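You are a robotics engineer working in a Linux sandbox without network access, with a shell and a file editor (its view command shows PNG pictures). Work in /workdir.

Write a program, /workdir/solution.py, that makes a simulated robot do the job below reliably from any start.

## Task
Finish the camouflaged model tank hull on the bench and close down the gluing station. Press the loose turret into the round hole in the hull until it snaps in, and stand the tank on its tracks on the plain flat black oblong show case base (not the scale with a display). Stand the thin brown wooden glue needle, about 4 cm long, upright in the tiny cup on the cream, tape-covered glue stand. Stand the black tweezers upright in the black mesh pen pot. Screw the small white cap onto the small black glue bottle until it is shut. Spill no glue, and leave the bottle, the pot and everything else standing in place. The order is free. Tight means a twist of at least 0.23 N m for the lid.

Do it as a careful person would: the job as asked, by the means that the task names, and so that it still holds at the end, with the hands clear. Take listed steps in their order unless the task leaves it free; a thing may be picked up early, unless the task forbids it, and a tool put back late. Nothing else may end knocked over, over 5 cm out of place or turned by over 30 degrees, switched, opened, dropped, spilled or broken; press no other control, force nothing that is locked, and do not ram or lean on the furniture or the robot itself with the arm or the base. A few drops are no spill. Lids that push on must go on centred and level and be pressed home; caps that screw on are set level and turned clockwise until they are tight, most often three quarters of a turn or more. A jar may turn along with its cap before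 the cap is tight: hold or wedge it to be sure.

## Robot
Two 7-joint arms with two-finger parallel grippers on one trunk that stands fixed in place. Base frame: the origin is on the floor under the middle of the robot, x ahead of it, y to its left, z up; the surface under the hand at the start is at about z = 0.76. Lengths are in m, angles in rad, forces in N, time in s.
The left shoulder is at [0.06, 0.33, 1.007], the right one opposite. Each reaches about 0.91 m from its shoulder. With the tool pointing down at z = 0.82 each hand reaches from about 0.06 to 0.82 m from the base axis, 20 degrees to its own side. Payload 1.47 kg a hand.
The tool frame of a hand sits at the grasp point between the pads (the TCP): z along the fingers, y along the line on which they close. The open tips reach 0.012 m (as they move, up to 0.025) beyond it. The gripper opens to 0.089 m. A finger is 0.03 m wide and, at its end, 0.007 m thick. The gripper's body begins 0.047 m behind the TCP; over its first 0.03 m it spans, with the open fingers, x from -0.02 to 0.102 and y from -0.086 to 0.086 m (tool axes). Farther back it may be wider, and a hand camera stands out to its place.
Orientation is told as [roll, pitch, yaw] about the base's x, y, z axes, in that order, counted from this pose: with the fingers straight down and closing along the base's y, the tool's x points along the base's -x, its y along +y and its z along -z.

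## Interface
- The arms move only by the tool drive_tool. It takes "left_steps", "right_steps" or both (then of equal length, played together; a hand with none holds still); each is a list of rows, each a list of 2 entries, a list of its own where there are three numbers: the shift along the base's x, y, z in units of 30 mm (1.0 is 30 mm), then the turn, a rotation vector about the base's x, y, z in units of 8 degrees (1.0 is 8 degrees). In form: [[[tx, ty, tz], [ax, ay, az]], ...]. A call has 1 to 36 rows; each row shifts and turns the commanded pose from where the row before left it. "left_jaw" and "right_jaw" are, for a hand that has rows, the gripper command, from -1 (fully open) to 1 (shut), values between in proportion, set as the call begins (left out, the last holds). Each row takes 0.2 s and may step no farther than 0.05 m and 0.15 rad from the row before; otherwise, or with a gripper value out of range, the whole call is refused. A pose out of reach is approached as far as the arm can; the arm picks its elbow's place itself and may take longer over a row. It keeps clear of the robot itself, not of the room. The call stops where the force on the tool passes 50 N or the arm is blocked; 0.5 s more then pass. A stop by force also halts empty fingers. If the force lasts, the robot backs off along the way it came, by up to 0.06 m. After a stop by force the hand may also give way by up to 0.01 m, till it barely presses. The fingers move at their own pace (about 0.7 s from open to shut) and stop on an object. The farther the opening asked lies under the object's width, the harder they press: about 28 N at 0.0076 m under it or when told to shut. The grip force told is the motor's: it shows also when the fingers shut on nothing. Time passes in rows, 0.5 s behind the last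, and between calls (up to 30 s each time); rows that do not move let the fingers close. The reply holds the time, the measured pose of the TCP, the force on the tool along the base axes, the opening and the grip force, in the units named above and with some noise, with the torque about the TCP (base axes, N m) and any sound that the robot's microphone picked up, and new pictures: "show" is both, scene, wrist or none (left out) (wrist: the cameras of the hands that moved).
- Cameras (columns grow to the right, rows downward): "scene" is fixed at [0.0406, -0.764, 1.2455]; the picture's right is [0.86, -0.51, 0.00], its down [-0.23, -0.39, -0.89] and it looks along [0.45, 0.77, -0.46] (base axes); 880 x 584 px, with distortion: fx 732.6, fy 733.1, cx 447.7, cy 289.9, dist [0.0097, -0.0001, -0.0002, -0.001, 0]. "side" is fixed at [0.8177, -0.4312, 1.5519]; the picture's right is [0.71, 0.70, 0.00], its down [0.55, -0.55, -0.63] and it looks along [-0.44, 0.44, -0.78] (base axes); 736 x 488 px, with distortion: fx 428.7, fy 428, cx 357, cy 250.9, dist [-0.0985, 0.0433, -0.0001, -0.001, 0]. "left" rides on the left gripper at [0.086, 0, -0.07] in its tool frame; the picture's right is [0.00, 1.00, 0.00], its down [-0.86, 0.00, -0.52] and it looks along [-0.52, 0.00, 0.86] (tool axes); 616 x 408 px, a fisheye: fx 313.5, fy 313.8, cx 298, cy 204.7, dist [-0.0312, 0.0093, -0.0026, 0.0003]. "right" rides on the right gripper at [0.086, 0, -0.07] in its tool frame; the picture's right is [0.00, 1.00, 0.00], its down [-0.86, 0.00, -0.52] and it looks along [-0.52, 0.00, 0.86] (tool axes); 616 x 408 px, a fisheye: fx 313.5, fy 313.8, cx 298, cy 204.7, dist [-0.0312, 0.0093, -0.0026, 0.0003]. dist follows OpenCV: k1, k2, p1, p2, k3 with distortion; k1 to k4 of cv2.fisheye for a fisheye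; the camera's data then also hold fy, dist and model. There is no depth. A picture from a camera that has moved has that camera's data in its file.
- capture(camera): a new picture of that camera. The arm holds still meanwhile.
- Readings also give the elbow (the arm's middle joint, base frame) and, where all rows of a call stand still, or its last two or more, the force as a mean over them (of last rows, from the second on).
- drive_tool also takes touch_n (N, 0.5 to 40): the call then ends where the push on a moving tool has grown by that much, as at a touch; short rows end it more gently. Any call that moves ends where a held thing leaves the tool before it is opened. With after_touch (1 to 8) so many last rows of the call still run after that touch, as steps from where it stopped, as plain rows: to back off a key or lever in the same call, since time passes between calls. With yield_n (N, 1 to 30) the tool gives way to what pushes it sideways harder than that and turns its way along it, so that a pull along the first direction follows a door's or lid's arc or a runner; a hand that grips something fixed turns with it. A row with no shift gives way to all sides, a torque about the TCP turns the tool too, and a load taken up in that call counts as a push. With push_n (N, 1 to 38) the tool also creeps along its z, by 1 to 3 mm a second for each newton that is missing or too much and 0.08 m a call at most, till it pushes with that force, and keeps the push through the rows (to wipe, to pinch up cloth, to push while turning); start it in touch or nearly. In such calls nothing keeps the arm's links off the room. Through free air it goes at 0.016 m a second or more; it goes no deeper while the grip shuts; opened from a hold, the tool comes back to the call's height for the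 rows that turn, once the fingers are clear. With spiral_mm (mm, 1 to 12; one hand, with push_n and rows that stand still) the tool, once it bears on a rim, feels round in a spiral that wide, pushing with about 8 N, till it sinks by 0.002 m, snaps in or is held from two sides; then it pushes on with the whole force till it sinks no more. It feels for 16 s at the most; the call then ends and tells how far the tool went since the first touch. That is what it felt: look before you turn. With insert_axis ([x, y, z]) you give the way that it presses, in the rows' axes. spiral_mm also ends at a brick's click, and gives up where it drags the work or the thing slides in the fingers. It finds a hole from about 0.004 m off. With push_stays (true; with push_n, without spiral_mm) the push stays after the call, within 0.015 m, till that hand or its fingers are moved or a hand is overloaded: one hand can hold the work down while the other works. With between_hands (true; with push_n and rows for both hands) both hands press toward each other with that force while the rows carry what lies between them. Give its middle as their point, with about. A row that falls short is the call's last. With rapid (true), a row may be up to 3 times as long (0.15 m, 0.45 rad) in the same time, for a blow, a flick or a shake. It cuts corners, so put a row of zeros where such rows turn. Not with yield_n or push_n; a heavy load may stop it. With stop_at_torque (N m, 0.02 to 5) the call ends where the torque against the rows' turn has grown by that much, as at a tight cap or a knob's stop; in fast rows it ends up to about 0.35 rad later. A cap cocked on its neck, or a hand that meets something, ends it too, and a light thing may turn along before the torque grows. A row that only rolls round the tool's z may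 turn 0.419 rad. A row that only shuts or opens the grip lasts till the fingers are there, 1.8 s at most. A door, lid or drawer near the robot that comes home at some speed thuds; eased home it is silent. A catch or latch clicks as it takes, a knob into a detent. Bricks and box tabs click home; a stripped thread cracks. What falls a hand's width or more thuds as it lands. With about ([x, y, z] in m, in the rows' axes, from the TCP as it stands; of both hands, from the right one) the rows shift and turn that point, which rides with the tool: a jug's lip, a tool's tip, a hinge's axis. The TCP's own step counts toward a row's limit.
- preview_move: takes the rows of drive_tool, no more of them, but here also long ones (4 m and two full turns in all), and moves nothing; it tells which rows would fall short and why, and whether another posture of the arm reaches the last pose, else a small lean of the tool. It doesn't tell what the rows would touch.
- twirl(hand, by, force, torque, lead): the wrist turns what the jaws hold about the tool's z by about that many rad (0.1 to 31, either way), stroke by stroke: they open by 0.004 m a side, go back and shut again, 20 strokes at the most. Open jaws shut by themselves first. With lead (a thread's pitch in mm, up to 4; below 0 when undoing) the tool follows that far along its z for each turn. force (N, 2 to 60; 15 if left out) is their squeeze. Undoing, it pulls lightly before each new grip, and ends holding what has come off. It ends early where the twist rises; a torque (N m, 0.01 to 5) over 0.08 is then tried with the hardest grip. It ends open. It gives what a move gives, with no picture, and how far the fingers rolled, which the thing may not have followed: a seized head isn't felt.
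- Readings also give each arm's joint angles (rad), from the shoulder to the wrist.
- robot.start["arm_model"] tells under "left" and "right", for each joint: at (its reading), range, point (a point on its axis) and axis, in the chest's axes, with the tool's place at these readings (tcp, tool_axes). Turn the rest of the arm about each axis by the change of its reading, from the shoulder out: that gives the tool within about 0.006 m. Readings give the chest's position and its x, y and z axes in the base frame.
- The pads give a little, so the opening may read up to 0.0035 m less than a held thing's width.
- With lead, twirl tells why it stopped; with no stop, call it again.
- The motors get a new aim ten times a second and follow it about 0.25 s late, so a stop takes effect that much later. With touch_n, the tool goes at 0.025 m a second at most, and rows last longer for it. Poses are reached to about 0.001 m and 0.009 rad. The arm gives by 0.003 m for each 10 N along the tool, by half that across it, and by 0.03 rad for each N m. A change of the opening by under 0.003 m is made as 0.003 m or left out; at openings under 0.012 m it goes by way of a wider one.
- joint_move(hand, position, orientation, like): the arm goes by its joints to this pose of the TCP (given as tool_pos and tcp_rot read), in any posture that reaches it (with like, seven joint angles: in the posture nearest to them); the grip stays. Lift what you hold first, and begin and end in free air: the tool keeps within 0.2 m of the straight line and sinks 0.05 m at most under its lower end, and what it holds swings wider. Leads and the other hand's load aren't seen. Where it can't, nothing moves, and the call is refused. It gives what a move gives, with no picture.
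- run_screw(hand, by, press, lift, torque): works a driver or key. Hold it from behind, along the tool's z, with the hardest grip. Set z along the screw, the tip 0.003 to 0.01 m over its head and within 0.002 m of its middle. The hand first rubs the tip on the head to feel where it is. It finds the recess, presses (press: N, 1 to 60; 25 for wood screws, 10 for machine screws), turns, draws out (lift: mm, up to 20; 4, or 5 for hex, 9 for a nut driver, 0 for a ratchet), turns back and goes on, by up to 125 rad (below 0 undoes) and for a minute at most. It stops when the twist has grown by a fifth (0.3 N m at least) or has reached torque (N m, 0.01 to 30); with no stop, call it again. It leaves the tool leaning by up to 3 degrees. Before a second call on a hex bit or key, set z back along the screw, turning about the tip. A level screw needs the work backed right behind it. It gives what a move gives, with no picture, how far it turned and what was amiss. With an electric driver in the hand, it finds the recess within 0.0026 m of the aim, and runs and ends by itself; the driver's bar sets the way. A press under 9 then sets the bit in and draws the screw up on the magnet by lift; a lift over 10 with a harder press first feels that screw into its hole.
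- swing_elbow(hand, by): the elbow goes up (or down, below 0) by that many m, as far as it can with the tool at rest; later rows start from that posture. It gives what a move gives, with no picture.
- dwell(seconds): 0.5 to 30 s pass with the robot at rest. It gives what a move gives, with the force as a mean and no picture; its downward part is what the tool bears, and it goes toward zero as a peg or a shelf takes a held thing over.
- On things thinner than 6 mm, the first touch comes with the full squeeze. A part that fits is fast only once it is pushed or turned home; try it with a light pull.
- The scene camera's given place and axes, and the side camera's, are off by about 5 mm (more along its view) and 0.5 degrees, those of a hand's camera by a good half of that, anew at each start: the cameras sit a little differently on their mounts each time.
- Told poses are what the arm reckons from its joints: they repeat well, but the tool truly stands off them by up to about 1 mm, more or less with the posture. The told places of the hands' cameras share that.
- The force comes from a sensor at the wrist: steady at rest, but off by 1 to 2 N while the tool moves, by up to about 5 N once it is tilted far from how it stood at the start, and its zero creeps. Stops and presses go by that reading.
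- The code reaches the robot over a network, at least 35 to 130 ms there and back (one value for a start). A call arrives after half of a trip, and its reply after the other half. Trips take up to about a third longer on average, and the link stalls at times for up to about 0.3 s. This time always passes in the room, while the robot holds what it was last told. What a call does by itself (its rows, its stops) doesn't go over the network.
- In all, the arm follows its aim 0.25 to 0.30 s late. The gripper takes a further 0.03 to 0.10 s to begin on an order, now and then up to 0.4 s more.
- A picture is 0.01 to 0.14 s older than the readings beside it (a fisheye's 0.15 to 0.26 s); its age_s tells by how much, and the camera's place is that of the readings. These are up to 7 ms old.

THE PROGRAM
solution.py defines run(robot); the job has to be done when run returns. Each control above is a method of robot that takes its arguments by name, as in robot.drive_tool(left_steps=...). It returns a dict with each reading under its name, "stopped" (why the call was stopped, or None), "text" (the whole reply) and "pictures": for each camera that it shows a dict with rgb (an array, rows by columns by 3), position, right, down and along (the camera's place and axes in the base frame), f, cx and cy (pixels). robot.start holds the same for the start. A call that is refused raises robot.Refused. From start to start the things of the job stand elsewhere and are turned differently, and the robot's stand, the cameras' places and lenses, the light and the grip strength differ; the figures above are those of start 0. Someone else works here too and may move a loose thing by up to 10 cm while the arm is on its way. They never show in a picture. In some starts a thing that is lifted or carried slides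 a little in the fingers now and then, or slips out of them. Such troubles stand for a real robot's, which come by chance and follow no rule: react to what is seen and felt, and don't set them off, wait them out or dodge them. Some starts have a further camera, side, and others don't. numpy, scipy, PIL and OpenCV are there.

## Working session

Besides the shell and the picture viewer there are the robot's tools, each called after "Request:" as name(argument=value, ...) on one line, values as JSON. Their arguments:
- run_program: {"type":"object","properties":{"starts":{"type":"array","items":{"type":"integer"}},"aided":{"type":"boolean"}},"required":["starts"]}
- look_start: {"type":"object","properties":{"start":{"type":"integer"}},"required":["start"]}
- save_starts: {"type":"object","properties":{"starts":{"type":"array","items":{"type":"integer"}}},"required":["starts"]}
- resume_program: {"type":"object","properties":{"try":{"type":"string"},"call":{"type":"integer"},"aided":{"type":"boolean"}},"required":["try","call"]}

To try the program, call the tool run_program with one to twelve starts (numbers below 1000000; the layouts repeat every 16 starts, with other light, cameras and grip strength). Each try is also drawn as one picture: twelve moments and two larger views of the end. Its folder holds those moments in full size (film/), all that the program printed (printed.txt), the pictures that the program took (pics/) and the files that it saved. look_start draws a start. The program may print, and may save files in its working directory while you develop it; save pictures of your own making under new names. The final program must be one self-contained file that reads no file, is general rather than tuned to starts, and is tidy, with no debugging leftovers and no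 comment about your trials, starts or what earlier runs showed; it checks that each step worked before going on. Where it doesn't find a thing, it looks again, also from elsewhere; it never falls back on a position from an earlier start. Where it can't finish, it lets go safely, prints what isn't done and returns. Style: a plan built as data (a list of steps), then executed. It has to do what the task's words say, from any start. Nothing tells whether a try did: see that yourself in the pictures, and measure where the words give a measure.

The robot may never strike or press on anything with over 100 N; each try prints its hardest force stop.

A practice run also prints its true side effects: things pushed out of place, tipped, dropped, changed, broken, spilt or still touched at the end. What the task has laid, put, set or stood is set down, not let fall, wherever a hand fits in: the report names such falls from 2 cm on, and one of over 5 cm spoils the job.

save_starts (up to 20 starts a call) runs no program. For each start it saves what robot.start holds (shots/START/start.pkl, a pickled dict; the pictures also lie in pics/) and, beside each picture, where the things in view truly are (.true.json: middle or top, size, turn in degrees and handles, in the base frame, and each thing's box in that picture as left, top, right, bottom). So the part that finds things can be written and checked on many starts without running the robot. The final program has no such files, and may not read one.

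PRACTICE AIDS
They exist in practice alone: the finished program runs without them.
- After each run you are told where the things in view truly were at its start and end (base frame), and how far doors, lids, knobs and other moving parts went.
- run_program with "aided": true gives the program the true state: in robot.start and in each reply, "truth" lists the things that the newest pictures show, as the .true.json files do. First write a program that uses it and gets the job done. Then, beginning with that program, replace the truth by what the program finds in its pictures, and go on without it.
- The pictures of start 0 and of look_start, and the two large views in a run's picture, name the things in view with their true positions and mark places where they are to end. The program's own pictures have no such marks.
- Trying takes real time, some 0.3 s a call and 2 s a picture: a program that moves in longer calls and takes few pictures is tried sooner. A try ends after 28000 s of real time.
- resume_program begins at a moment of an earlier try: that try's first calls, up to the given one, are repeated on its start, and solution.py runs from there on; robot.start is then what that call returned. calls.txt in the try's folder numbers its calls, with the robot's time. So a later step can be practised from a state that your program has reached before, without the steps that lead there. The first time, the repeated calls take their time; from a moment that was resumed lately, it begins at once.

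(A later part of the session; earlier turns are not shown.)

```bash
cd /workdir; ls; wc -l src/*; cat src/d2_eyes.py
```

```text
__pycache__
dev
pics
runs
shots
solution.py
src
start0
tools
view
  116 src/a_head.py
  172 src/b_arm.py
  343 src/c_hand.py
  350 src/d2_eyes.py
   57 src/d_things.py
  162 src/e_bench.py
  469 src/f_job.py
 1669 total

# ---------------------------------------------------------------------------------------- sight

EYE = np.array([0.0861, 0.0, -0.0695])      # place and axes of a hand's camera in tool axes
EYE_AXES = np.array([[0, 1, 0], [-0.857, 0, -0.516], [-0.516, 0, 0.857]]).T
FAINT = 0.15                                # a score that isn't worth a second look
TINTS = np.float32([[0.5, 0.5, -1], [1, -1, 0]]).T      # from red, green and blue to yellowness and redness
LIGHT, YELLOW, RED, STREAK = range(4)       # the channels of a view, all on a logarithmic scale


def mirrored(points):
    return np.vstack([points, np.multiply(points, [1, -1, 1])])


def fisheye(lens, rays):
    """The pixels at which rays, given in the camera's axes, show."""
    aside = np.maximum(norm(rays[..., :2]), 1e-9)
    angle = np.arctan2(aside, rays[..., 2])
    radius = angle * np.polyval([*lens["dist"][::-1], 1], angle ** 2)
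    return rays[..., :2] * (radius / aside)[..., None] * [lens["f"], lens["fy"]] + [lens["cx"], lens["cy"]]


def log_colours(picture):
    return np.log(cv2.GaussianBlur(picture["rgb"].astype(np.float32), None, 0.6) + 12)


def values_at(image, pixels):
    return ndimage.map_coordinates(image, [pixels[..., 1], pixels[..., 0]], order=1, mode="nearest")


def corrected(place, axes, error):
    return place + axes @ error[:3], axes @ Rotation.from_rotvec(error[3:]).as_matrix()


class Mount:
    """How a hand's camera truly sits, judged by where the open fingers show in pictures of different places."""

    EDGES = mirrored(np.vstack([np.linspace((0.015, 0.0464, 0.012), (0.015, 0.05, 0.012), 4),
                                np.linspace((0.011, 0.0443, 0.0124), (-0.012, 0.0443, 0.0124), 8),
                                np.linspace((-0.015, 0.0443, 0.008), (-0.015, 0.0443, -0.021), 8),
                                np.linspace((0.015, 0.0516, 0.01), (0.015, 0.0516, 0.001), 5)]))
    PADS = mirrored(np.linspace((0, 0.0444, 0.005), (0, 0.0444, -0.02), 10))
    FINGER = np.array([(x, y, z) for x in (-0.016, 0.016) for y, z in ((0.0435, 0.0135), (0.053, 0.0135), (0.0435, -0.04), (0.06, -0.04))])
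    KNUCKLES = np.array([(0.012, y, z) for y, z in ((0.05, -0.02), (0.09, -0.02), (0.11, -0.06), (0.05, -0.06))])
    BODY_ROW = 360                          # the gripper's body fills the picture from this row on

    def __init__(self, pictures):
        self.lens = pictures[0]
        brightest = np.max([picture["rgb"].max(2) for picture in pictures], 0).astype(np.float32)
        halfway = (np.percentile(values_at(brightest, self.pixels(self.PADS, np.zeros(6))), 25) + np.median(brightest)) / 2
        dark = cv2.resize(brightest, None, fx=3, fy=3, interpolation=cv2.INTER_CUBIC) < halfway
        outside = (ndimage.distance_transform_edt(~dark) - ndimage.distance_transform_edt(dark)) / 3

        def misfit(error):
            return values_at(outside, 3 * self.pixels(self.EDGES, error) + 1)

        shifts = np.mgrid[-6:7, -6:7, -4:5, :1, :1, :1].reshape(6, -1).T * [0.0015, 0.0015, 0.003, 0, 0, 0]
        rough = min(shifts, key=lambda error: np.minimum(abs(misfit(error)), 4).sum())
        self.error = least_squares(lambda error: np.r_[misfit(error) / 0.5, error / 0.004], rough,
                                   x_scale=0.001, loss="soft_l1").x
        self.neutral = np.median([log_colours(picture)[:self.BODY_ROW] @ TINTS for picture in pictures], (0, 1, 2))
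        self.hidden = np.zeros(brightest.shape, np.uint8)
        self.hidden[self.BODY_ROW:] = 1
        for part in (self.FINGER, self.KNUCKLES):
            for corners in np.split(self.pixels(mirrored(part), self.error), 2):
                cv2.fillConvexPoly(self.hidden, cv2.convexHull(np.round(corners).astype(np.int32)), 1)

    def pixels(self, points, error):
        place, axes = corrected(EYE, EYE_AXES, error)
        return fisheye(self.lens, (points - place) @ axes)


class View:
    """A picture redrawn as a plain camera in the same place would see it, looking straight down.

    Places on the bench are complex numbers here: x + iy.
    """

    FOCUS, HALF = 320, 330                  # in pixels

    def __init__(self, picture, mount):
        told = Rotation.from_matrix(np.transpose([picture["right"], picture["down"], picture["along"]])).as_matrix()
        place, axes = corrected(np.array(picture["position"]), told, mount.error)
        self.spot, self.height = complex(*place[:2]), place[2]
        y, x = np.mgrid[-self.HALF:self.HALF + 1, -self.HALF:self.HALF + 1] / self.FOCUS
        pixels = fisheye(picture, np.stack([x, y, -np.ones_like(x)], -1) @ axes).astype(np.float32)
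        colours = log_colours(picture)
        tints = np.maximum(colours @ TINTS - mount.neutral, -0.08)      # blue and green count as plain grey
        green = colours[..., 1].copy()
        channels = colours.max(2), *cv2.split(tints), abs(green - cv2.GaussianBlur(green, None, 1.5))
        self.channels = [cv2.remap(np.where(mount.hidden, np.nan, channel), pixels, None, cv2.INTER_LINEAR, borderValue=np.nan)
                         for channel in channels]

    def sample(self, channel, points, spots, angles, foot):
        """The channel at a thing's points (columns) for each of its poses (rows); nan where they don't show."""
        scale = (self.FOCUS / (self.height - foot - points[:, 2])).astype(np.float32)
        offsets = np.exp(1j * angles[:, None]).astype(np.complex64) * (points[:, 0] + 1j * points[:, 1]).astype(np.complex64)
        pixels = ((spots - self.spot)[:, None].astype(np.complex64) + offsets) * scale + self.HALF * (1 + 1j)
        pixels = pixels.view(np.float32).reshape(len(spots), -1, 2)
        return np.vstack([cv2.remap(self.channels[channel], pixels[first:first + 30000], None, cv2.INTER_LINEAR, borderValue=np.nan)
                          for first in range(0, len(spots), 30000)])


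@dataclass
class Cue:
    """Points of a thing that differ in a channel from their partners round it: fully so by `full`, not at all by `none`.

    Of several sets of partners the most telling counts, since the thing itself may hide some.  Without
    partners, the points' own level counts.  If either way will do, so does the opposite difference.
    """
    channel: int
    points: np.ndarray
    partners: list
    full: float
    none: float = 0.0
    either_way: bool = False

    def strength(self, view, *poses):
        own = view.sample(self.channel, self.points, *poses)
        steps = np.array([own - view.sample(self.channel, partners, *poses) for partners in self.partners] or [own])
        if self.either_way:
            steps = np.copysign(steps, self.full)
        share = np.clip(np.fmax.reduce((steps - self.none) / (self.full - self.none)), -1, 1)
        shown = np.isfinite(share)
        count = shown.sum(1)
        return np.where(count >= 0.55 * shown.shape[1], np.nansum(share, 1) / np.maximum(count, 1), np.nan)


@dataclass
class Sighting:
    score: float
    spot: complex
    angle: float


@dataclass
class Look:
    """What a thing looks like from above.  Its first cue is the same however the thing is turned."""
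    cues: list
    sure: float                             # the least score that counts from close by; from afar, half of it does
    turns: int = 1                          # how many directions have to be tried
    step: float = 0.002                     # and how closely spaced the places
    foot: float = BENCH
    reversible: bool = False

    def scores(self, view, spots, angles, least=-1.0):
        """From 0 to 1 for each pose, nan where too little of the thing would show; exact only from least on."""
        scores = np.ones(len(spots))
        for cue in self.cues[::-1]:
            live = scores > least
            if live.any():
                scores[live] *= np.maximum(cue.strength(view, spots[live], angles[live], self.foot), 0)
        return scores

    def settled(self, view, spot, angle):
        """The middle of the poses that fit best close to the given one; None if they don't show."""
        turning = (self.turns > 1) * 4
        x, y, turned = np.mgrid[-7:8, -7:8, -turning:turning + 1].reshape(3, -1)
        for fineness in (0.3, 0.2):
            spots = spot + (x + 1j * y) * self.step * fineness
            angles = angle + turned * math.tau / self.turns * fineness
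            scores = self.scores(view, spots, angles)
            if np.isnan(scores).mean() > 0.5:
                return None
            best = np.nanmax(scores)
            weights = np.exp((np.nan_to_num(scores) - best) / 0.03)
            spot, angle = np.average(spots, weights=weights), np.average(angles, weights=weights)
        return Sighting(float(best), spot, float(angle))

    def sightings(self, view, middle, radius, count):
        """The places within the radius of the middle where the view looks most like the thing."""
        x, y = np.mgrid[-radius:radius:self.step, -radius:radius:self.step].reshape(2, -1)
        spots = middle + (x + 1j * y)[np.hypot(x, y) < radius]
        spots = spots[(spots.real > 0.14) & (abs(spots.imag) < 0.55)]
        rough = np.nan_to_num(self.cues[0].strength(view, spots, np.zeros(1), self.foot))
        spots = spots[np.argsort(-rough)[:np.clip((rough > 0.4).sum(), 1, 2000)]]
        spots, angles = np.repeat(spots, self.turns), np.tile(circle(self.turns), len(spots))
        scores, found = np.nan_to_num(self.scores(view, spots, angles, FAINT)), []
        while len(found) < count and scores.max() > FAINT:
            best = scores.argmax()
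            found.append(self.settled(view, spots[best], angles[best]))
            scores[(abs(spots - spots[best]) < 4 * self.step) & (np.cos(angles - angles[best]) > 0)] = 0
        return sorted(filter(None, found), key=lambda sighting: -sighting.score)

    def thing(self, sighting, form, expected_angle=0.0):
        """The thing as sighted; where several directions look alike, the one nearest to the expected."""
        alike = 2 if self.reversible else 1
        angle = expected_angle + (self.turns > 1) * wrap(alike * (sighting.angle - expected_angle)) / alike
        return Thing(np.array([sighting.spot.real, sighting.spot.imag, self.foot]), angle, form)


# The points of the looks are written in mm.

def dots(*points):
    return np.array(points) / 1000


def ring(radius, z, count=16):
    return (radius * compass(circle(count)) + z * UP) / 1000


def frame(back, front, half, z):
    """Points along the four sides of an oblong."""
    sides = np.linspace((back, half, z), (front, half, z), 10)[1:-1]
    return mirrored(np.vstack([sides, [(x, share * half, z) for x in (back, front) for share in (0.2, 0.6)]])) / 1000


def strip(xs, ys, z):
    """Points on both sides of the x axis."""
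    return mirrored(np.transpose(np.broadcast_arrays(xs, ys, z))) / 1000


BLADES = np.array([[-68, -60, -52, -42, -30, -18, -6, 6, 18, 30, 42, 51], [0, 0, 0, 0.4, 1.2, 2, 2.7, 3.2, 3.5, 3.5, 3.3, 3]])
TURRET_SIDES = np.array([[-25, -25, -20, -13, -1, 5, 10, 14], [3, 9, 14.7, 16, 16, 15.5, 12, 7.5]])
TURRET_NORMALS = np.array([[-1, -1, -0.25, 0, 0, 0.1, 0.72, 0.72], [0, 0, 0.97, 1, 1, 1, 0.7, 0.7]])
FLANKS = np.array([[-64, -52, -40, -28, -16, -4, 8, 20, 32, 44], [4, 4.1, 4.1, 4.1, 4.1, 4.1, 4.1, 3.8, 3, 2.1]])
PATCHES = np.array([[-22.5, -18, -13.5, -8.5, -2, 4.5, 14.5, 8, 12.5, -6.5], [4, -11.5, 10, 13, 11.5, 13, 1.5, -3, -7.5, -5], [25] * 10]).T / 1000
GROUND = np.array([[-16, -17, -11, -8, -2, 4, 9, 1, 3, -13], [2, -5, 3, 7, 5, 7.5, 6, -2, -9, -4], [25] * 10]).T / 1000
SHOULDERS = [ring(radius, 44) for radius in (11.6, 12.4, 13.2)]
HANDLE = dots(*((x, 0, 2) for x in (-4.5, -2, 0, 2, 4.5)))
SLOTS = np.array([(x, y, 105) for x in (-122, -107, -92) for y in np.arange(8, 90, 19)]) / 1000
HULL_CUES = [Cue(YELLOW, frame(-50, 42, 21.5, 22), [frame(-55, 47.5, 26, 22), frame(-58, 51, 28, 0)], 0.12),
             Cue(LIGHT, strip([-46, -46, -41, -41], [6, 12, 6, 12], 22), [strip(-33, [6, 12, 6, 12], 22)], -0.12, 0.2)]
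RIM_CUE = Cue(LIGHT, np.tile(ring(38, 97, 12), (2, 1)), [np.vstack([ring(33, 97, 12), ring(43, 97, 12)])], -0.4)
CASE_CUE = Cue(LIGHT, frame(-77, 77, 34.5, 12), [frame(-83, 83, 40.5, z) for z in (12, 0)], -0.5)
CAP_CUES = [Cue(YELLOW, ring(6, 16), [ring(13, 16), ring(13, 0)], 0.04, -0.03),
            Cue(LIGHT, ring(13, 0), [ring(7.3, 16)], -0.6, -0.9),
            Cue(LIGHT, ring(18, 0), [ring(11, 16), ring(11, 0)], 0.05, -0.1)]
TURRET_CUES = [Cue(YELLOW, ring(9, 14), [ring(31, 14)], 0.12),
               Cue(YELLOW, strip(*(TURRET_SIDES - 1.8 * TURRET_NORMALS), 14),
                   [strip(*(TURRET_SIDES + 2 * TURRET_NORMALS), z) for z in (14, 5)], 0.2),
               Cue(YELLOW, strip(np.arange(28, 73, 11), 0, 12), [strip(np.arange(28, 73, 11), 4.5, 12)], 0.1, -0.02)]
TWEEZERS_CUES = [Cue(LIGHT, ring(1.5, 4), [ring(10, 4)], -0.15, 0.15),
                 Cue(LIGHT, strip([-66.5, -66.5], 0, 4), [strip([-73, -78], 0, 4)], -0.3, 0.8, either_way=True)]
LOOKS = {
    "cap": Look([Cue(LIGHT, ring(7, 16), [ring(10.5, 16), ring(11, 0)], 0.16), *CAP_CUES,
                 Cue(STREAK, ring(3, 16), [ring(8.6, 16)], -0.01, 0.01)], 0.7),
    "upturned cap": Look([Cue(LIGHT, ring(7.4, 16), [ring(4.5, 16)], 0.4), *CAP_CUES,
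                          Cue(LIGHT, ring(7.4, 16), [ring(10.5, 16), ring(11, 0)], 0.08, -0.05)], 0.7, step=0.0015),
    "lying cap": Look([Cue(LIGHT, ring(5, 16), [ring(11, 0)], 0.12), *CAP_CUES,
                       Cue(YELLOW, strip([-7, 7], 7.5, 12), [strip([-9.5, 9.5], 10, 9)], 0.06, 0.02, either_way=True),
                       Cue(LIGHT, strip([-7, -7, 7, 7], [1, 5, 1, 5], 16), [strip([-9.2, -9.2, 9.2, 9.2], [1, 5, 1, 5], 9)], 0.15),
                       Cue(LIGHT, strip([-5, 0, 5], 7.5, 13), [strip([-5, 0, 5], 0, 17)], -0.08, 0.08),
                       Cue(LIGHT, strip([9.3, 9.3], [1, 3], 9), [strip([-9.3, -9.3], [1, 3], 9)], -0.15, 0.8)],
                      0.65, turns=36, step=0.0015),
    "bottle": Look([Cue(LIGHT, ring(11.8, 46), [ring(15.5, 44)], -0.5),
                    Cue(LIGHT, ring(3, 73), [ring(16, 44)], -1.0),
                    Cue(LIGHT, ring(9, 57), [ring(11.8, 47)], 0.3, -0.2)], 0.55),
    "capped bottle": Look([Cue(LIGHT, ring(3, 78), SHOULDERS, 0.6), Cue(LIGHT, ring(7.5, 78), SHOULDERS, 0.6),
                           Cue(LIGHT, ring(17, 44), SHOULDERS, 0.4)], 0.6, step=0.001),
    "turret": Look(TURRET_CUES, 0.6, turns=120, foot=BENCH + 0.004),
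    "upturned turret": Look([*TURRET_CUES, Cue(LIGHT, ring(7, 18), [ring(13.5, 13)], -0.2, -0.05)], 0.45, turns=120),
    "turret on the hull": Look([Cue(YELLOW, ring(12, 25), [ring(62, 10)], 0.2), Cue(YELLOW, GROUND, [], 0.18, 0.05),
                                *(Cue(LIGHT, PATCHES[half::2], [GROUND[half::2]], 0.22) for half in (0, 1)),
                                Cue(YELLOW, PATCHES, [GROUND], -0.05, 0.03)], 0.6, turns=60, foot=BENCH + 0.004),
    "hull": Look([Cue(LIGHT, ring(8.8, 22), [ring(12, 22)], -0.7),
                  Cue(LIGHT, ring(9.7, 22), [ring(11, 22)], -1.0, 1.5), *HULL_CUES], 0.5, turns=48),
    "tank": Look([Cue(YELLOW, ring(15, 25), [ring(62, 10)], 0.15), *HULL_CUES,
                  Cue(LIGHT, strip([-12, -8, -4, 0, 4], 3, 28), [strip(-30, [6, 8, 10, 12, 14], 22)], -0.3, -0.5)],
                 0.45, turns=48, step=0.003),
    "case": Look([Cue(LIGHT, ring(25, 12), [ring(95, 0)], -0.4, 0.3), CASE_CUE,
                  Cue(STREAK, frame(-60, 60, 22, 12), [], 0.04, 0.08)], 0.4, turns=72, step=0.003, reversible=True),
    "tank on its base": Look([Cue(YELLOW, ring(15, 37), [], 0.15), CASE_CUE,
                              Cue(LIGHT, frame(-42, 42, 18, 34), [frame(-72, 72, 34.5, 12)], 0.4)],
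                             0.4, turns=72, step=0.003, reversible=True),
    "flat tweezers": Look([*TWEEZERS_CUES, Cue(LIGHT, strip([51, 51], 0, 4), [strip([59, 63], 0, 4)], -0.3, 0.6),
                           Cue(LIGHT, strip(FLANKS[0, :3], 2.8, 4), [strip(FLANKS[0, :3], 0, 4)], 0.2, 0.6, either_way=True),
                           Cue(LIGHT, strip(FLANKS[0, 7:], 0, 4), [strip(FLANKS[0, 7:], 4.5, 4)], -0.6, -0.1),
                           *(Cue(LIGHT, inner, [outer], -0.45) for inner, outer in
                             zip(*(np.split(strip(FLANKS[0], FLANKS[1] + aside, 4), 2) for aside in (-1.3, 2))))], 0.6, turns=180),
    "tweezers": Look([*TWEEZERS_CUES, Cue(LIGHT, strip(*BLADES[:, 7:], 4), [strip(BLADES[0, 7:], 0, 4)], -0.1, 0.7),
                      Cue(LIGHT, strip([51, 51], 3, 4), [strip([58, 63], 3, 4)], -0.3, 0.6),
                      Cue(LIGHT, strip([-64, -58, -52, -46], 0, 4), [strip([-64, -58, -52, -46], 3, 4)], -0.35, either_way=True),
                      *(Cue(LIGHT, blade, [blade + [0, aside, 0]], -0.45)
                        for blade, aside in zip(np.split(strip(*BLADES, 4), 2), (0.005, -0.005)))], 0.38, turns=180),
    "pot": Look([RIM_CUE, Cue(LIGHT, ring(28, 4), [ring(46, 0)], -0.4)], 0.7),
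    "filled pot": Look([RIM_CUE, Cue(LIGHT, strip([43, 45, 47], 0, 97), [strip([43, 45, 47], 5, 97)], -0.3)], 0.85, turns=180),
    "needle": Look([Cue(YELLOW, ring(0.5, 2), [ring(9, 0)], 0.18),
                    Cue(STREAK, strip([-22, -16, -12, 34, 40, 46], 1, 1), [], 0.04, 0.08),
                    Cue(STREAK, strip(np.arange(10, 27, 4), 2.5, 1), [], 0.03, 0.08),
                    Cue(STREAK, strip(np.arange(10, 27, 2), 0, 1), [strip(np.arange(10, 27, 2), 3, 1)], 0.02, -0.04),
                    Cue(RED, HANDLE, [HANDLE + [0, aside, 0] for aside in (-0.004, 0.004)], 0.06),
                    Cue(RED, HANDLE, [ring(9, 0, 5)], 0.16, 0.27),
                    *(Cue(YELLOW, dots((3 * end, 0, 2)), [dots((9.5 * end, 0, 2))], 0.17) for end in (1, -1)),
                    *(Cue(YELLOW, HANDLE, [HANDLE + [0, aside, 0]], 0.17) for aside in (-0.0035, 0.0035))],
                   0.5, turns=72, step=0.0015),
    "cup": Look([Cue(YELLOW, ring(4.8, 19), [ring(8.5, 19), ring(9, 0)], -0.12),
                 Cue(YELLOW, ring(11, 0), [], 0.12, 0.0),
                 Cue(RED, ring(9, 0), [], 0.02, 0.07),
                 Cue(LIGHT, ring(3, 15), [ring(10, 0)], 0, -0.3)], 0.75, foot=BENCH + 0.019),
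    "filled cup": Look([Cue(RED, ring(0.5, 28), [ring(5.5, 28)], 0.06), Cue(YELLOW, ring(0.5, 28), [ring(5.5, 28)], 0.12)],
                       0.85, step=0.001, foot=BENCH + 0.019),
    "curing box": Look([Cue(RED, ring(4, 108), [ring(24, 105)], 0.4, 0.2),
                        Cue(LIGHT, SLOTS, [SLOTS + [0, 0.0095, 0]], -0.4, -0.15)], 0.8, turns=180, step=0.003),
}

# The forms in which a thing may lie once it has been handled; a look that others can pass for comes after them.
FORMS = {"cap": ["upturned cap", "lying cap", "cap"],
         "turret": ["upturned turret", "turret", "turret on the hull"],
         "tweezers": ["flat tweezers", "tweezers"]}


def ranked(look, views):
    """Sightings of a thing, the best first, each judged by all views that show its place."""
    candidates, judged = [], []
    for view in views:
        candidates += look.sightings(view, view.spot, 0.3, 3)
    for candidate in sorted(candidates, key=lambda sighting: -sighting.score):
        if all(abs(candidate.spot - other.spot) > 0.006 or math.cos(candidate.angle - other.angle) < 0 for other in judged):
            seen = [(look.settled(view, candidate.spot, candidate.angle), abs(candidate.spot - view.spot))
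                    for view in views if abs(candidate.spot - view.spot) < 0.32]
            scores, weights = zip((candidate.score, 1), *((sighting.score, (0.1 + aside) ** -2) for sighting, aside in seen if sighting))
            judged.append(replace(candidate, score=np.average(scores, weights=weights)))
    return sorted(judged, key=lambda sighting: -sighting.score)


def found(forms, views, room, vain_spots):
    """The likeliest place of a thing in views from afar, or None.

    It can't lie inside what stands in the room, and spots that were looked at in vain count for less.
    """
    def worth(candidate):
        form, sighting = candidate
        free = room.clearance(np.array([[sighting.spot.real, sighting.spot.imag, BENCH + 0.05, 0]])) > 0
        return free * sighting.score / LOOKS[form].sure * 0.7 ** sum(abs(sighting.spot - spot) < 0.015 for spot in vain_spots)

    best = max(((form, sighting) for form in forms for sighting in ranked(LOOKS[form], views)), key=worth, default=None)
    return LOOKS[best[0]].thing(best[1], best[0]) if best and worth(best) > 0.5 else None


def located(forms, view, expected):
    """The thing near its expected place, in the first of the forms that a view from close by shows; or None."""
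    for form in forms:
        look = LOOKS[form]
        for best in look.sightings(view, expected.spot, 0.03, 3)[:1]:
            if best.score > look.sure:
                return look.thing(best, form, expected.angle)
    return None


def bareness(views):
    """A function that tells how far round points on the bench the views show nothing but its plain, light top."""
    cell, corner = 0.002, np.array([0.1, -0.6])
    spots = (np.mgrid[:350, :600].transpose(1, 2, 0) * cell + corner) @ [1, 1j]
    lights = np.array([view.sample(LIGHT, np.zeros((1, 3)), spots.ravel(), np.zeros(1), BENCH).reshape(spots.shape) for view in views])
    lights[[abs(spots - view.spot) > 0.25 for view in views]] = np.nan
    edges = np.hypot(*np.gradient(ndimage.gaussian_filter(lights, (0, 0.8, 0.8)), axis=(1, 2)))
    plain = (edges < 0.04) & (lights > np.nanmedian(lights) - 0.3)
    distances = cell * ndimage.distance_transform_edt(np.pad(2 * plain.sum(0) > np.isfinite(edges).sum(0), 1))[1:-1, 1:-1]
    return lambda points: values_at(distances.T, (points[..., :2] - corner) / cell)
```

```bash
cd /workdir; cat src/a_head.py src/d_things.py src/e_bench.py
```

```text
"""Finish the model tank and close down the gluing station.

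A tool pose is the array (x, y, z, heading, tilt).  The jaws always close along a level line.  The
heading is the compass direction of the hand's camera side; the tilt is 0 with the fingers straight
down and grows as the camera side rises.  Lengths are in m, angles in rad.
"""
import math
import warnings
from dataclasses import dataclass, replace
from functools import lru_cache

import cv2
import numpy as np
from scipy import ndimage
from scipy.optimize import least_squares
from scipy.spatial.transform import Rotation

BENCH = 0.76            # height of the bench top
CLUTTER = 0.779         # only the fingers go below this height
AIRY = 1.0              # height at which an arm may change its posture
WIDE_OPEN = 0.0888
DEG = math.pi / 180
UP = np.array([0.0, 0.0, 1.0])


class Setback(Exception):
    """A step did not work; the message says how that showed."""


class Slip(Setback):
    """A thing has left the fingers."""


class Missing(Setback):
    """The things with these names could not be found."""

    def __str__(self):
        return "nowhere to be seen: " + ", ".join(self.args)


# ------------------------------------------------------------------------------------- geometry

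def norm(v, **kw):
    return np.linalg.norm(v, axis=-1, **kw)


def wrap(angle):
    return (angle + math.pi) % math.tau - math.pi


def compass(angle):
    """Level unit vector(s) at the angle from the base's x."""
    angle = np.asarray(angle, float)
    return np.stack([np.cos(angle), np.sin(angle), 0 * angle], -1)


def bearing(v):
    return math.atan2(v[1], v[0])


def circle(count):
    return np.arange(count) * math.tau / count


def level(p, z):
    return np.array([p[0], p[1], z])


def turn(axis, angle):
    """Rotation matrices about the coordinate axis with this index."""
    angle = np.asarray(angle, float)
    i, j = (axis + 1) % 3, (axis + 2) % 3
    m = np.zeros(angle.shape + (3, 3))
    m[..., axis, axis] = 1
    m[..., i, i] = m[..., j, j] = np.cos(angle)
    m[..., j, i] = np.sin(angle)
    m[..., i, j] = -m[..., j, i]
    return m


def tool_axes(pose):
    return turn(2, pose[..., 3]) @ turn(1, -pose[..., 4]) * [1, -1, -1]


def pose_for(point, heading, tilt=0.0, spot=(0.0, 0.0, 0.0)):
    """The pose that brings a spot, given in tool axes, to the point."""
    pose = np.array([*point, heading, tilt], float)
    pose[:3] -= tool_axes(pose) @ spot
    return pose


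def moved(pose, shift):
    return pose + np.r_[shift, 0, 0]


def raised(pose, height):
    return moved(pose, UP * max(height - pose[2], 0))


def between(keys, count):
    """The keys (next to last axis) joined by straight lines of so many steps each."""
    keys = np.asarray(keys, float)
    share = np.arange(1, count + 1)[:, None] / count
    legs = keys[..., :-1, None, :] + share * np.diff(keys, axis=-2)[..., None, :]
    return np.concatenate([keys[..., :1, :], legs.reshape(*keys.shape[:-2], -1, keys.shape[-1])], -2)


def oblong(length, width, start=None):
    """Corners of a rectangle along x, centred unless its start is given."""
    x = -length / 2 if start is None else start
    return np.array([[x, -width / 2], [x + length, -width / 2], [x + length, width / 2], [x, width / 2]])


def disc(radius, count=24):
    return radius * compass(circle(count))[:, :2]


# ------------------------------------------------------------------------------------ the things

@dataclass
class Thing:
    """Where a thing is: the foot of its axis, the direction in which it points, and which of its looks it has."""
    place: np.ndarray
    angle: float = 0.0
    form: str = None

    spot = property(lambda self: complex(*self.place[:2]))

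    def point(self, along, up=0.0):
        return self.place + along * compass(self.angle) + up * UP

    def spread(self, points):
        """Points given in the thing's own axes, in the base frame."""
        n = points.shape[-1]
        return points @ turn(2, self.angle)[:n, :n].T + self.place[:n]

    def like(self, other, pose):
        """The pose that stands to this thing as the given one does to the other."""
        swing = wrap(self.angle - other.angle)
        return np.r_[self.place + turn(2, swing) @ (pose[:3] - other.place), pose[3] + swing, pose[4]]


BOTTLE_TOP, CUP_DEPTH, POT_TOP, POT_FLOOR, DECK, CASE_TOP = 0.073, 0.019, 0.098, 0.004, 0.022, 0.012
HULL = oblong(0.104, 0.05, -0.0555)         # about the hole, which lies a little toward the front
STAND = (disc(0.042), 0.006)                # about the cup that it bears

# Outlines and heights of the room that each thing takes up.
BLOCKS = {
    "cap": [(disc(0.009), 0.016)],
    "bottle": [(disc(0.014), BOTTLE_TOP)],
    "capped bottle": [(disc(0.014), 0.079)],
    "turret": [(oblong(0.046, 0.034, -0.026), 0.018), (oblong(0.08, 0.004, 0), 0.018)],
    "hull": [(HULL, DECK)],
    "tank": [(HULL, DECK), (oblong(0.052, 0.034), 0.034), (oblong(0.16, 0.004), 0.034)],
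    "case": [(oblong(0.16, 0.075), CASE_TOP)],
    "tank on its base": [(oblong(0.16, 0.075), CASE_TOP + 0.034)],
    "tweezers": [],
    "pot": [(disc(0.041), POT_TOP)],
    "filled pot": [(disc(0.052), 0.147)],
    "needle": [],
    "cup": [STAND, (disc(0.007), CUP_DEPTH)],
    "filled cup": [STAND, (disc(0.018), 0.037)],
    "curing box": [(oblong(0.19, 0.19, -0.15) + [0, 0.065], 0.111), (oblong(0.04, 0.09, 0.04) + [0, 0.065], 0.055)],
}

# Balls (x, y, z, radius; in the thing's own axes) round the things that are carried.
BALLS = {
    "cap": np.array([(0, 0, 0.009, 0.01)]),
    "turret": np.array([(x, 0, 0.011, 0.011) for x in (-0.014, 0, 0.012)] + [(x, 0, 0.012, 0.005) for x in (0.04, 0.06, 0.075)]),
    "tank": np.array([(x, y, 0.011, 0.012) for x in (-0.045, -0.015, 0.015, 0.042) for y in (-0.015, 0.015)]),
    "tweezers": np.array([(x, 0, 0.0045, 0.005) for x in np.linspace(-0.066, 0.066, 9)]),
    "needle": np.array([(x, 0, 0.002, 0.002) for x in (-0.004, 0.011, 0.027)]),
}

# ------------------------------------------------------------------------------------- the bench

LOOK_TILT = 31 * DEG                        # the hand's camera then looks straight down
SURVEY = [(0.31, 0.31), (0.49, 0.46), (0.6, 0.31), (0.58, 0.1), (0.31, 0.1)]      # for the left hand; the right mirrors it
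UNKNOWN = 0.93                              # what hasn't been looked at counts as filled up to here
BEYOND = [(oblong(1.2, 0.4) + [0.5, y], UNKNOWN) for y in (-0.72, 0.72)] + [(oblong(0.3, 1.8) + [1.0, 0], UNKNOWN)]


def overhead(point, heading, height=0.17):
    """The pose in which the hand's camera looks straight down at the point."""
    return pose_for(point + UP * height, heading, LOOK_TILT, EYE)


class Bench:
    """The two hands, and what they have seen on the bench."""

    def __init__(self, robot):
        readings = dict(robot.start)
        self.hands = [Hand(robot, side, readings) for side in ("left", "right")]
        self.hands[0].other, self.hands[1].other = self.hands[::-1]
        self.mounts = {}
        self.views = []                         # of the last survey
        self.things = {}
        self.forms = {name: [name] for name in BLOCKS}      # in which each thing is looked for
        self.vain_spots = {name: [] for name in BLOCKS}     # where a close look didn't show it
        self.tried = []                         # the last poses of the ways taken in this attempt
        self.mishaps = []                       # those of attempts that went wrong

    def room(self, *without):
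        if not self.views:
            return Room([(oblong(1.0, 1.8, 0.15), UNKNOWN)])
        return Room(BEYOND + [(thing.spread(outline), thing.place[2] + height)
                              for name, thing in self.things.items() if name not in without
                              for outline, height in BLOCKS[name]])

    def plan(self, ways, *touching, then=None):
        """Routes to the ways, the best first; ways on which something went wrong count as worse."""
        def troubles(pose):
            return sum(norm(pose[:3] - other[:3]) < 0.02 and abs(tool_axes(pose) - tool_axes(other)).max() < 0.07
                       for other in self.mishaps)

        ways = [replace(way, cost=way.cost + 2 * troubles(way.poses[-1])) for way in ways]
        return plan_routes(self.room(), self.room(*touching), ways, then)

    def reach(self, ways, *touching, then=None):
        """Bring a hand to the first pose of the best of the ways, and return that way."""
        for route in self.plan(ways, *touching, then=then)[:20]:
            self.tried.append(route.way.poses[-1])
            if route.way.hand.travel(self.room(), route):
                return route.way
            self.tried.pop()
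        raise Setback("the arm has no free way")

    def park(self, hand):
        """Take the hand aside, with its elbow outward, and open it."""
        def elbow_inward(route):
            return 25 * max(0.39 - abs(hand.chain.forward(route.trail[-1])[2][1]), 0)

        if norm(hand.place - hand.rest) > 0.1:
            self.reach([Way(hand, [pose_for(hand.rest, heading, LOOK_TILT)], hand.gap) for heading in circle(8)],
                       then=elbow_inward)
        if hand.gap < WIDE_OPEN - 0.003:
            hand.set_gap(WIDE_OPEN)

    def hover(self, hands, point, height):
        """Bring one of the hands to where its camera looks straight down on the point, and return that hand."""
        return self.reach([Way(hand, [overhead(point, heading, height)], WIDE_OPEN)
                           for hand in hands for heading in circle(8)]).hand

    def close_look(self, hand, name):
        return located(self.forms[name], View(hand.picture(), self.mounts[hand]), self.things[name])

    def survey(self, shift):
        """Take views that cover the whole bench."""
        views = []
        for hand in self.hands:
            self.park(hand.other)
            pictures = [self.hover([hand], np.array([x + shift, np.sign(hand.rest[1]) * y + shift, BENCH]), 0.32).picture()
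                        for x, y in SURVEY]
            if hand not in self.mounts:
                self.mounts[hand] = Mount(pictures)
            views += [View(picture, self.mounts[hand]) for picture in pictures]
        self.park(self.hands[-1])
        self.views = views

    def spot(self, name):
        thing = found(self.forms[name], self.views, self.room(name), self.vain_spots[name])
        if thing:
            self.things[name] = thing
        return thing

    def search(self, *names):
        """Look over the whole bench for the things, and again from other places for those that don't show."""
        for shift in (0.0, 0.045, -0.045):
            self.survey(shift)
            names = [name for name in names if not self.spot(name)]
            if not names:
                return
        raise Missing(*names)

    def where(self, name):
        if name not in self.things:
            self.search(name)
        return self.things[name]

    def approach(self, name, ways_to, then=None):
        """Bring a hand to the first pose of a way to the thing, and fit the way to what it sees from there."""
        for _ in range(5):
            thing = self.where(name)
            way = self.reach(ways_to(thing), name, then=then)
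            seen = self.close_look(way.hand, name)
            if seen:
                self.things[name] = seen
                if seen.form == thing.form and norm(seen.place - thing.place) < 0.008 and abs(wrap(seen.angle - thing.angle)) < 0.15:
                    return replace(way, poses=[seen.like(thing, pose) for pose in way.poses])
            else:
                self.vain_spots[name].append(thing.spot)
                self.mishaps.append(self.tried[-1])
            self.park(way.hand)
            if not seen:
                self.search(name)
        raise Missing(name)

    def inspect(self, name, hands):
        """Have one of the hands take a close look at the thing, and return that hand."""
        return self.approach(name, lambda thing: [Way(hand, [overhead(thing.place, heading)], WIDE_OPEN)
                                                  for hand in hands for heading in circle(8)]).hand

    def confirm(self, former, name, expected):
        """Check by sight, from other sides if need be, that the former thing has become the named one."""
        del self.things[former]
        self.things[name] = replace(expected, form=name)
        for _ in range(3):
            hand = self.hover(self.hands, expected.place, 0.15 + max(height for _, height in BLOCKS[name]))
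            seen = self.close_look(hand, name)
            if seen and norm(seen.place - expected.place) < 0.02:
                return
            self.mishaps.append(self.tried[-1])
            self.park(hand)
        self.things[former] = replace(self.things.pop(name), form=former)
        raise Setback(f"no {name} is to be seen")

    def stand_clear(self):
        """Put down what is held where it was taken, let go, and take both hands away."""
        for hand in sorted(self.hands, key=lambda hand: -hand.place[2]):
            if hand.hold and hand.gap > hand.hold.grip.width / 2:
                try:
                    self.put_back(hand)
                except Setback as setback:
                    print(f"could not put the {hand.hold.name} back: {setback}")
            hand.hold = None
            if hand.place[2] < AIRY and hand.gap < WIDE_OPEN - 0.003:
                hand.set_gap(min(hand.gap + 0.01, WIDE_OPEN))
                hand.go(moved(hand.pose, UP * 0.07))
            self.park(hand)

    def put_back(self, hand):
        pose = hand.hold.pose
        self.reach([Way(hand, [moved(pose, UP * 0.07), moved(pose, UP * 0.008)], hand.gap)])
        hand.touch(moved(pose, -UP * 0.004), 2.5)
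        self.things[hand.hold.name] = hand.hold.thing
```

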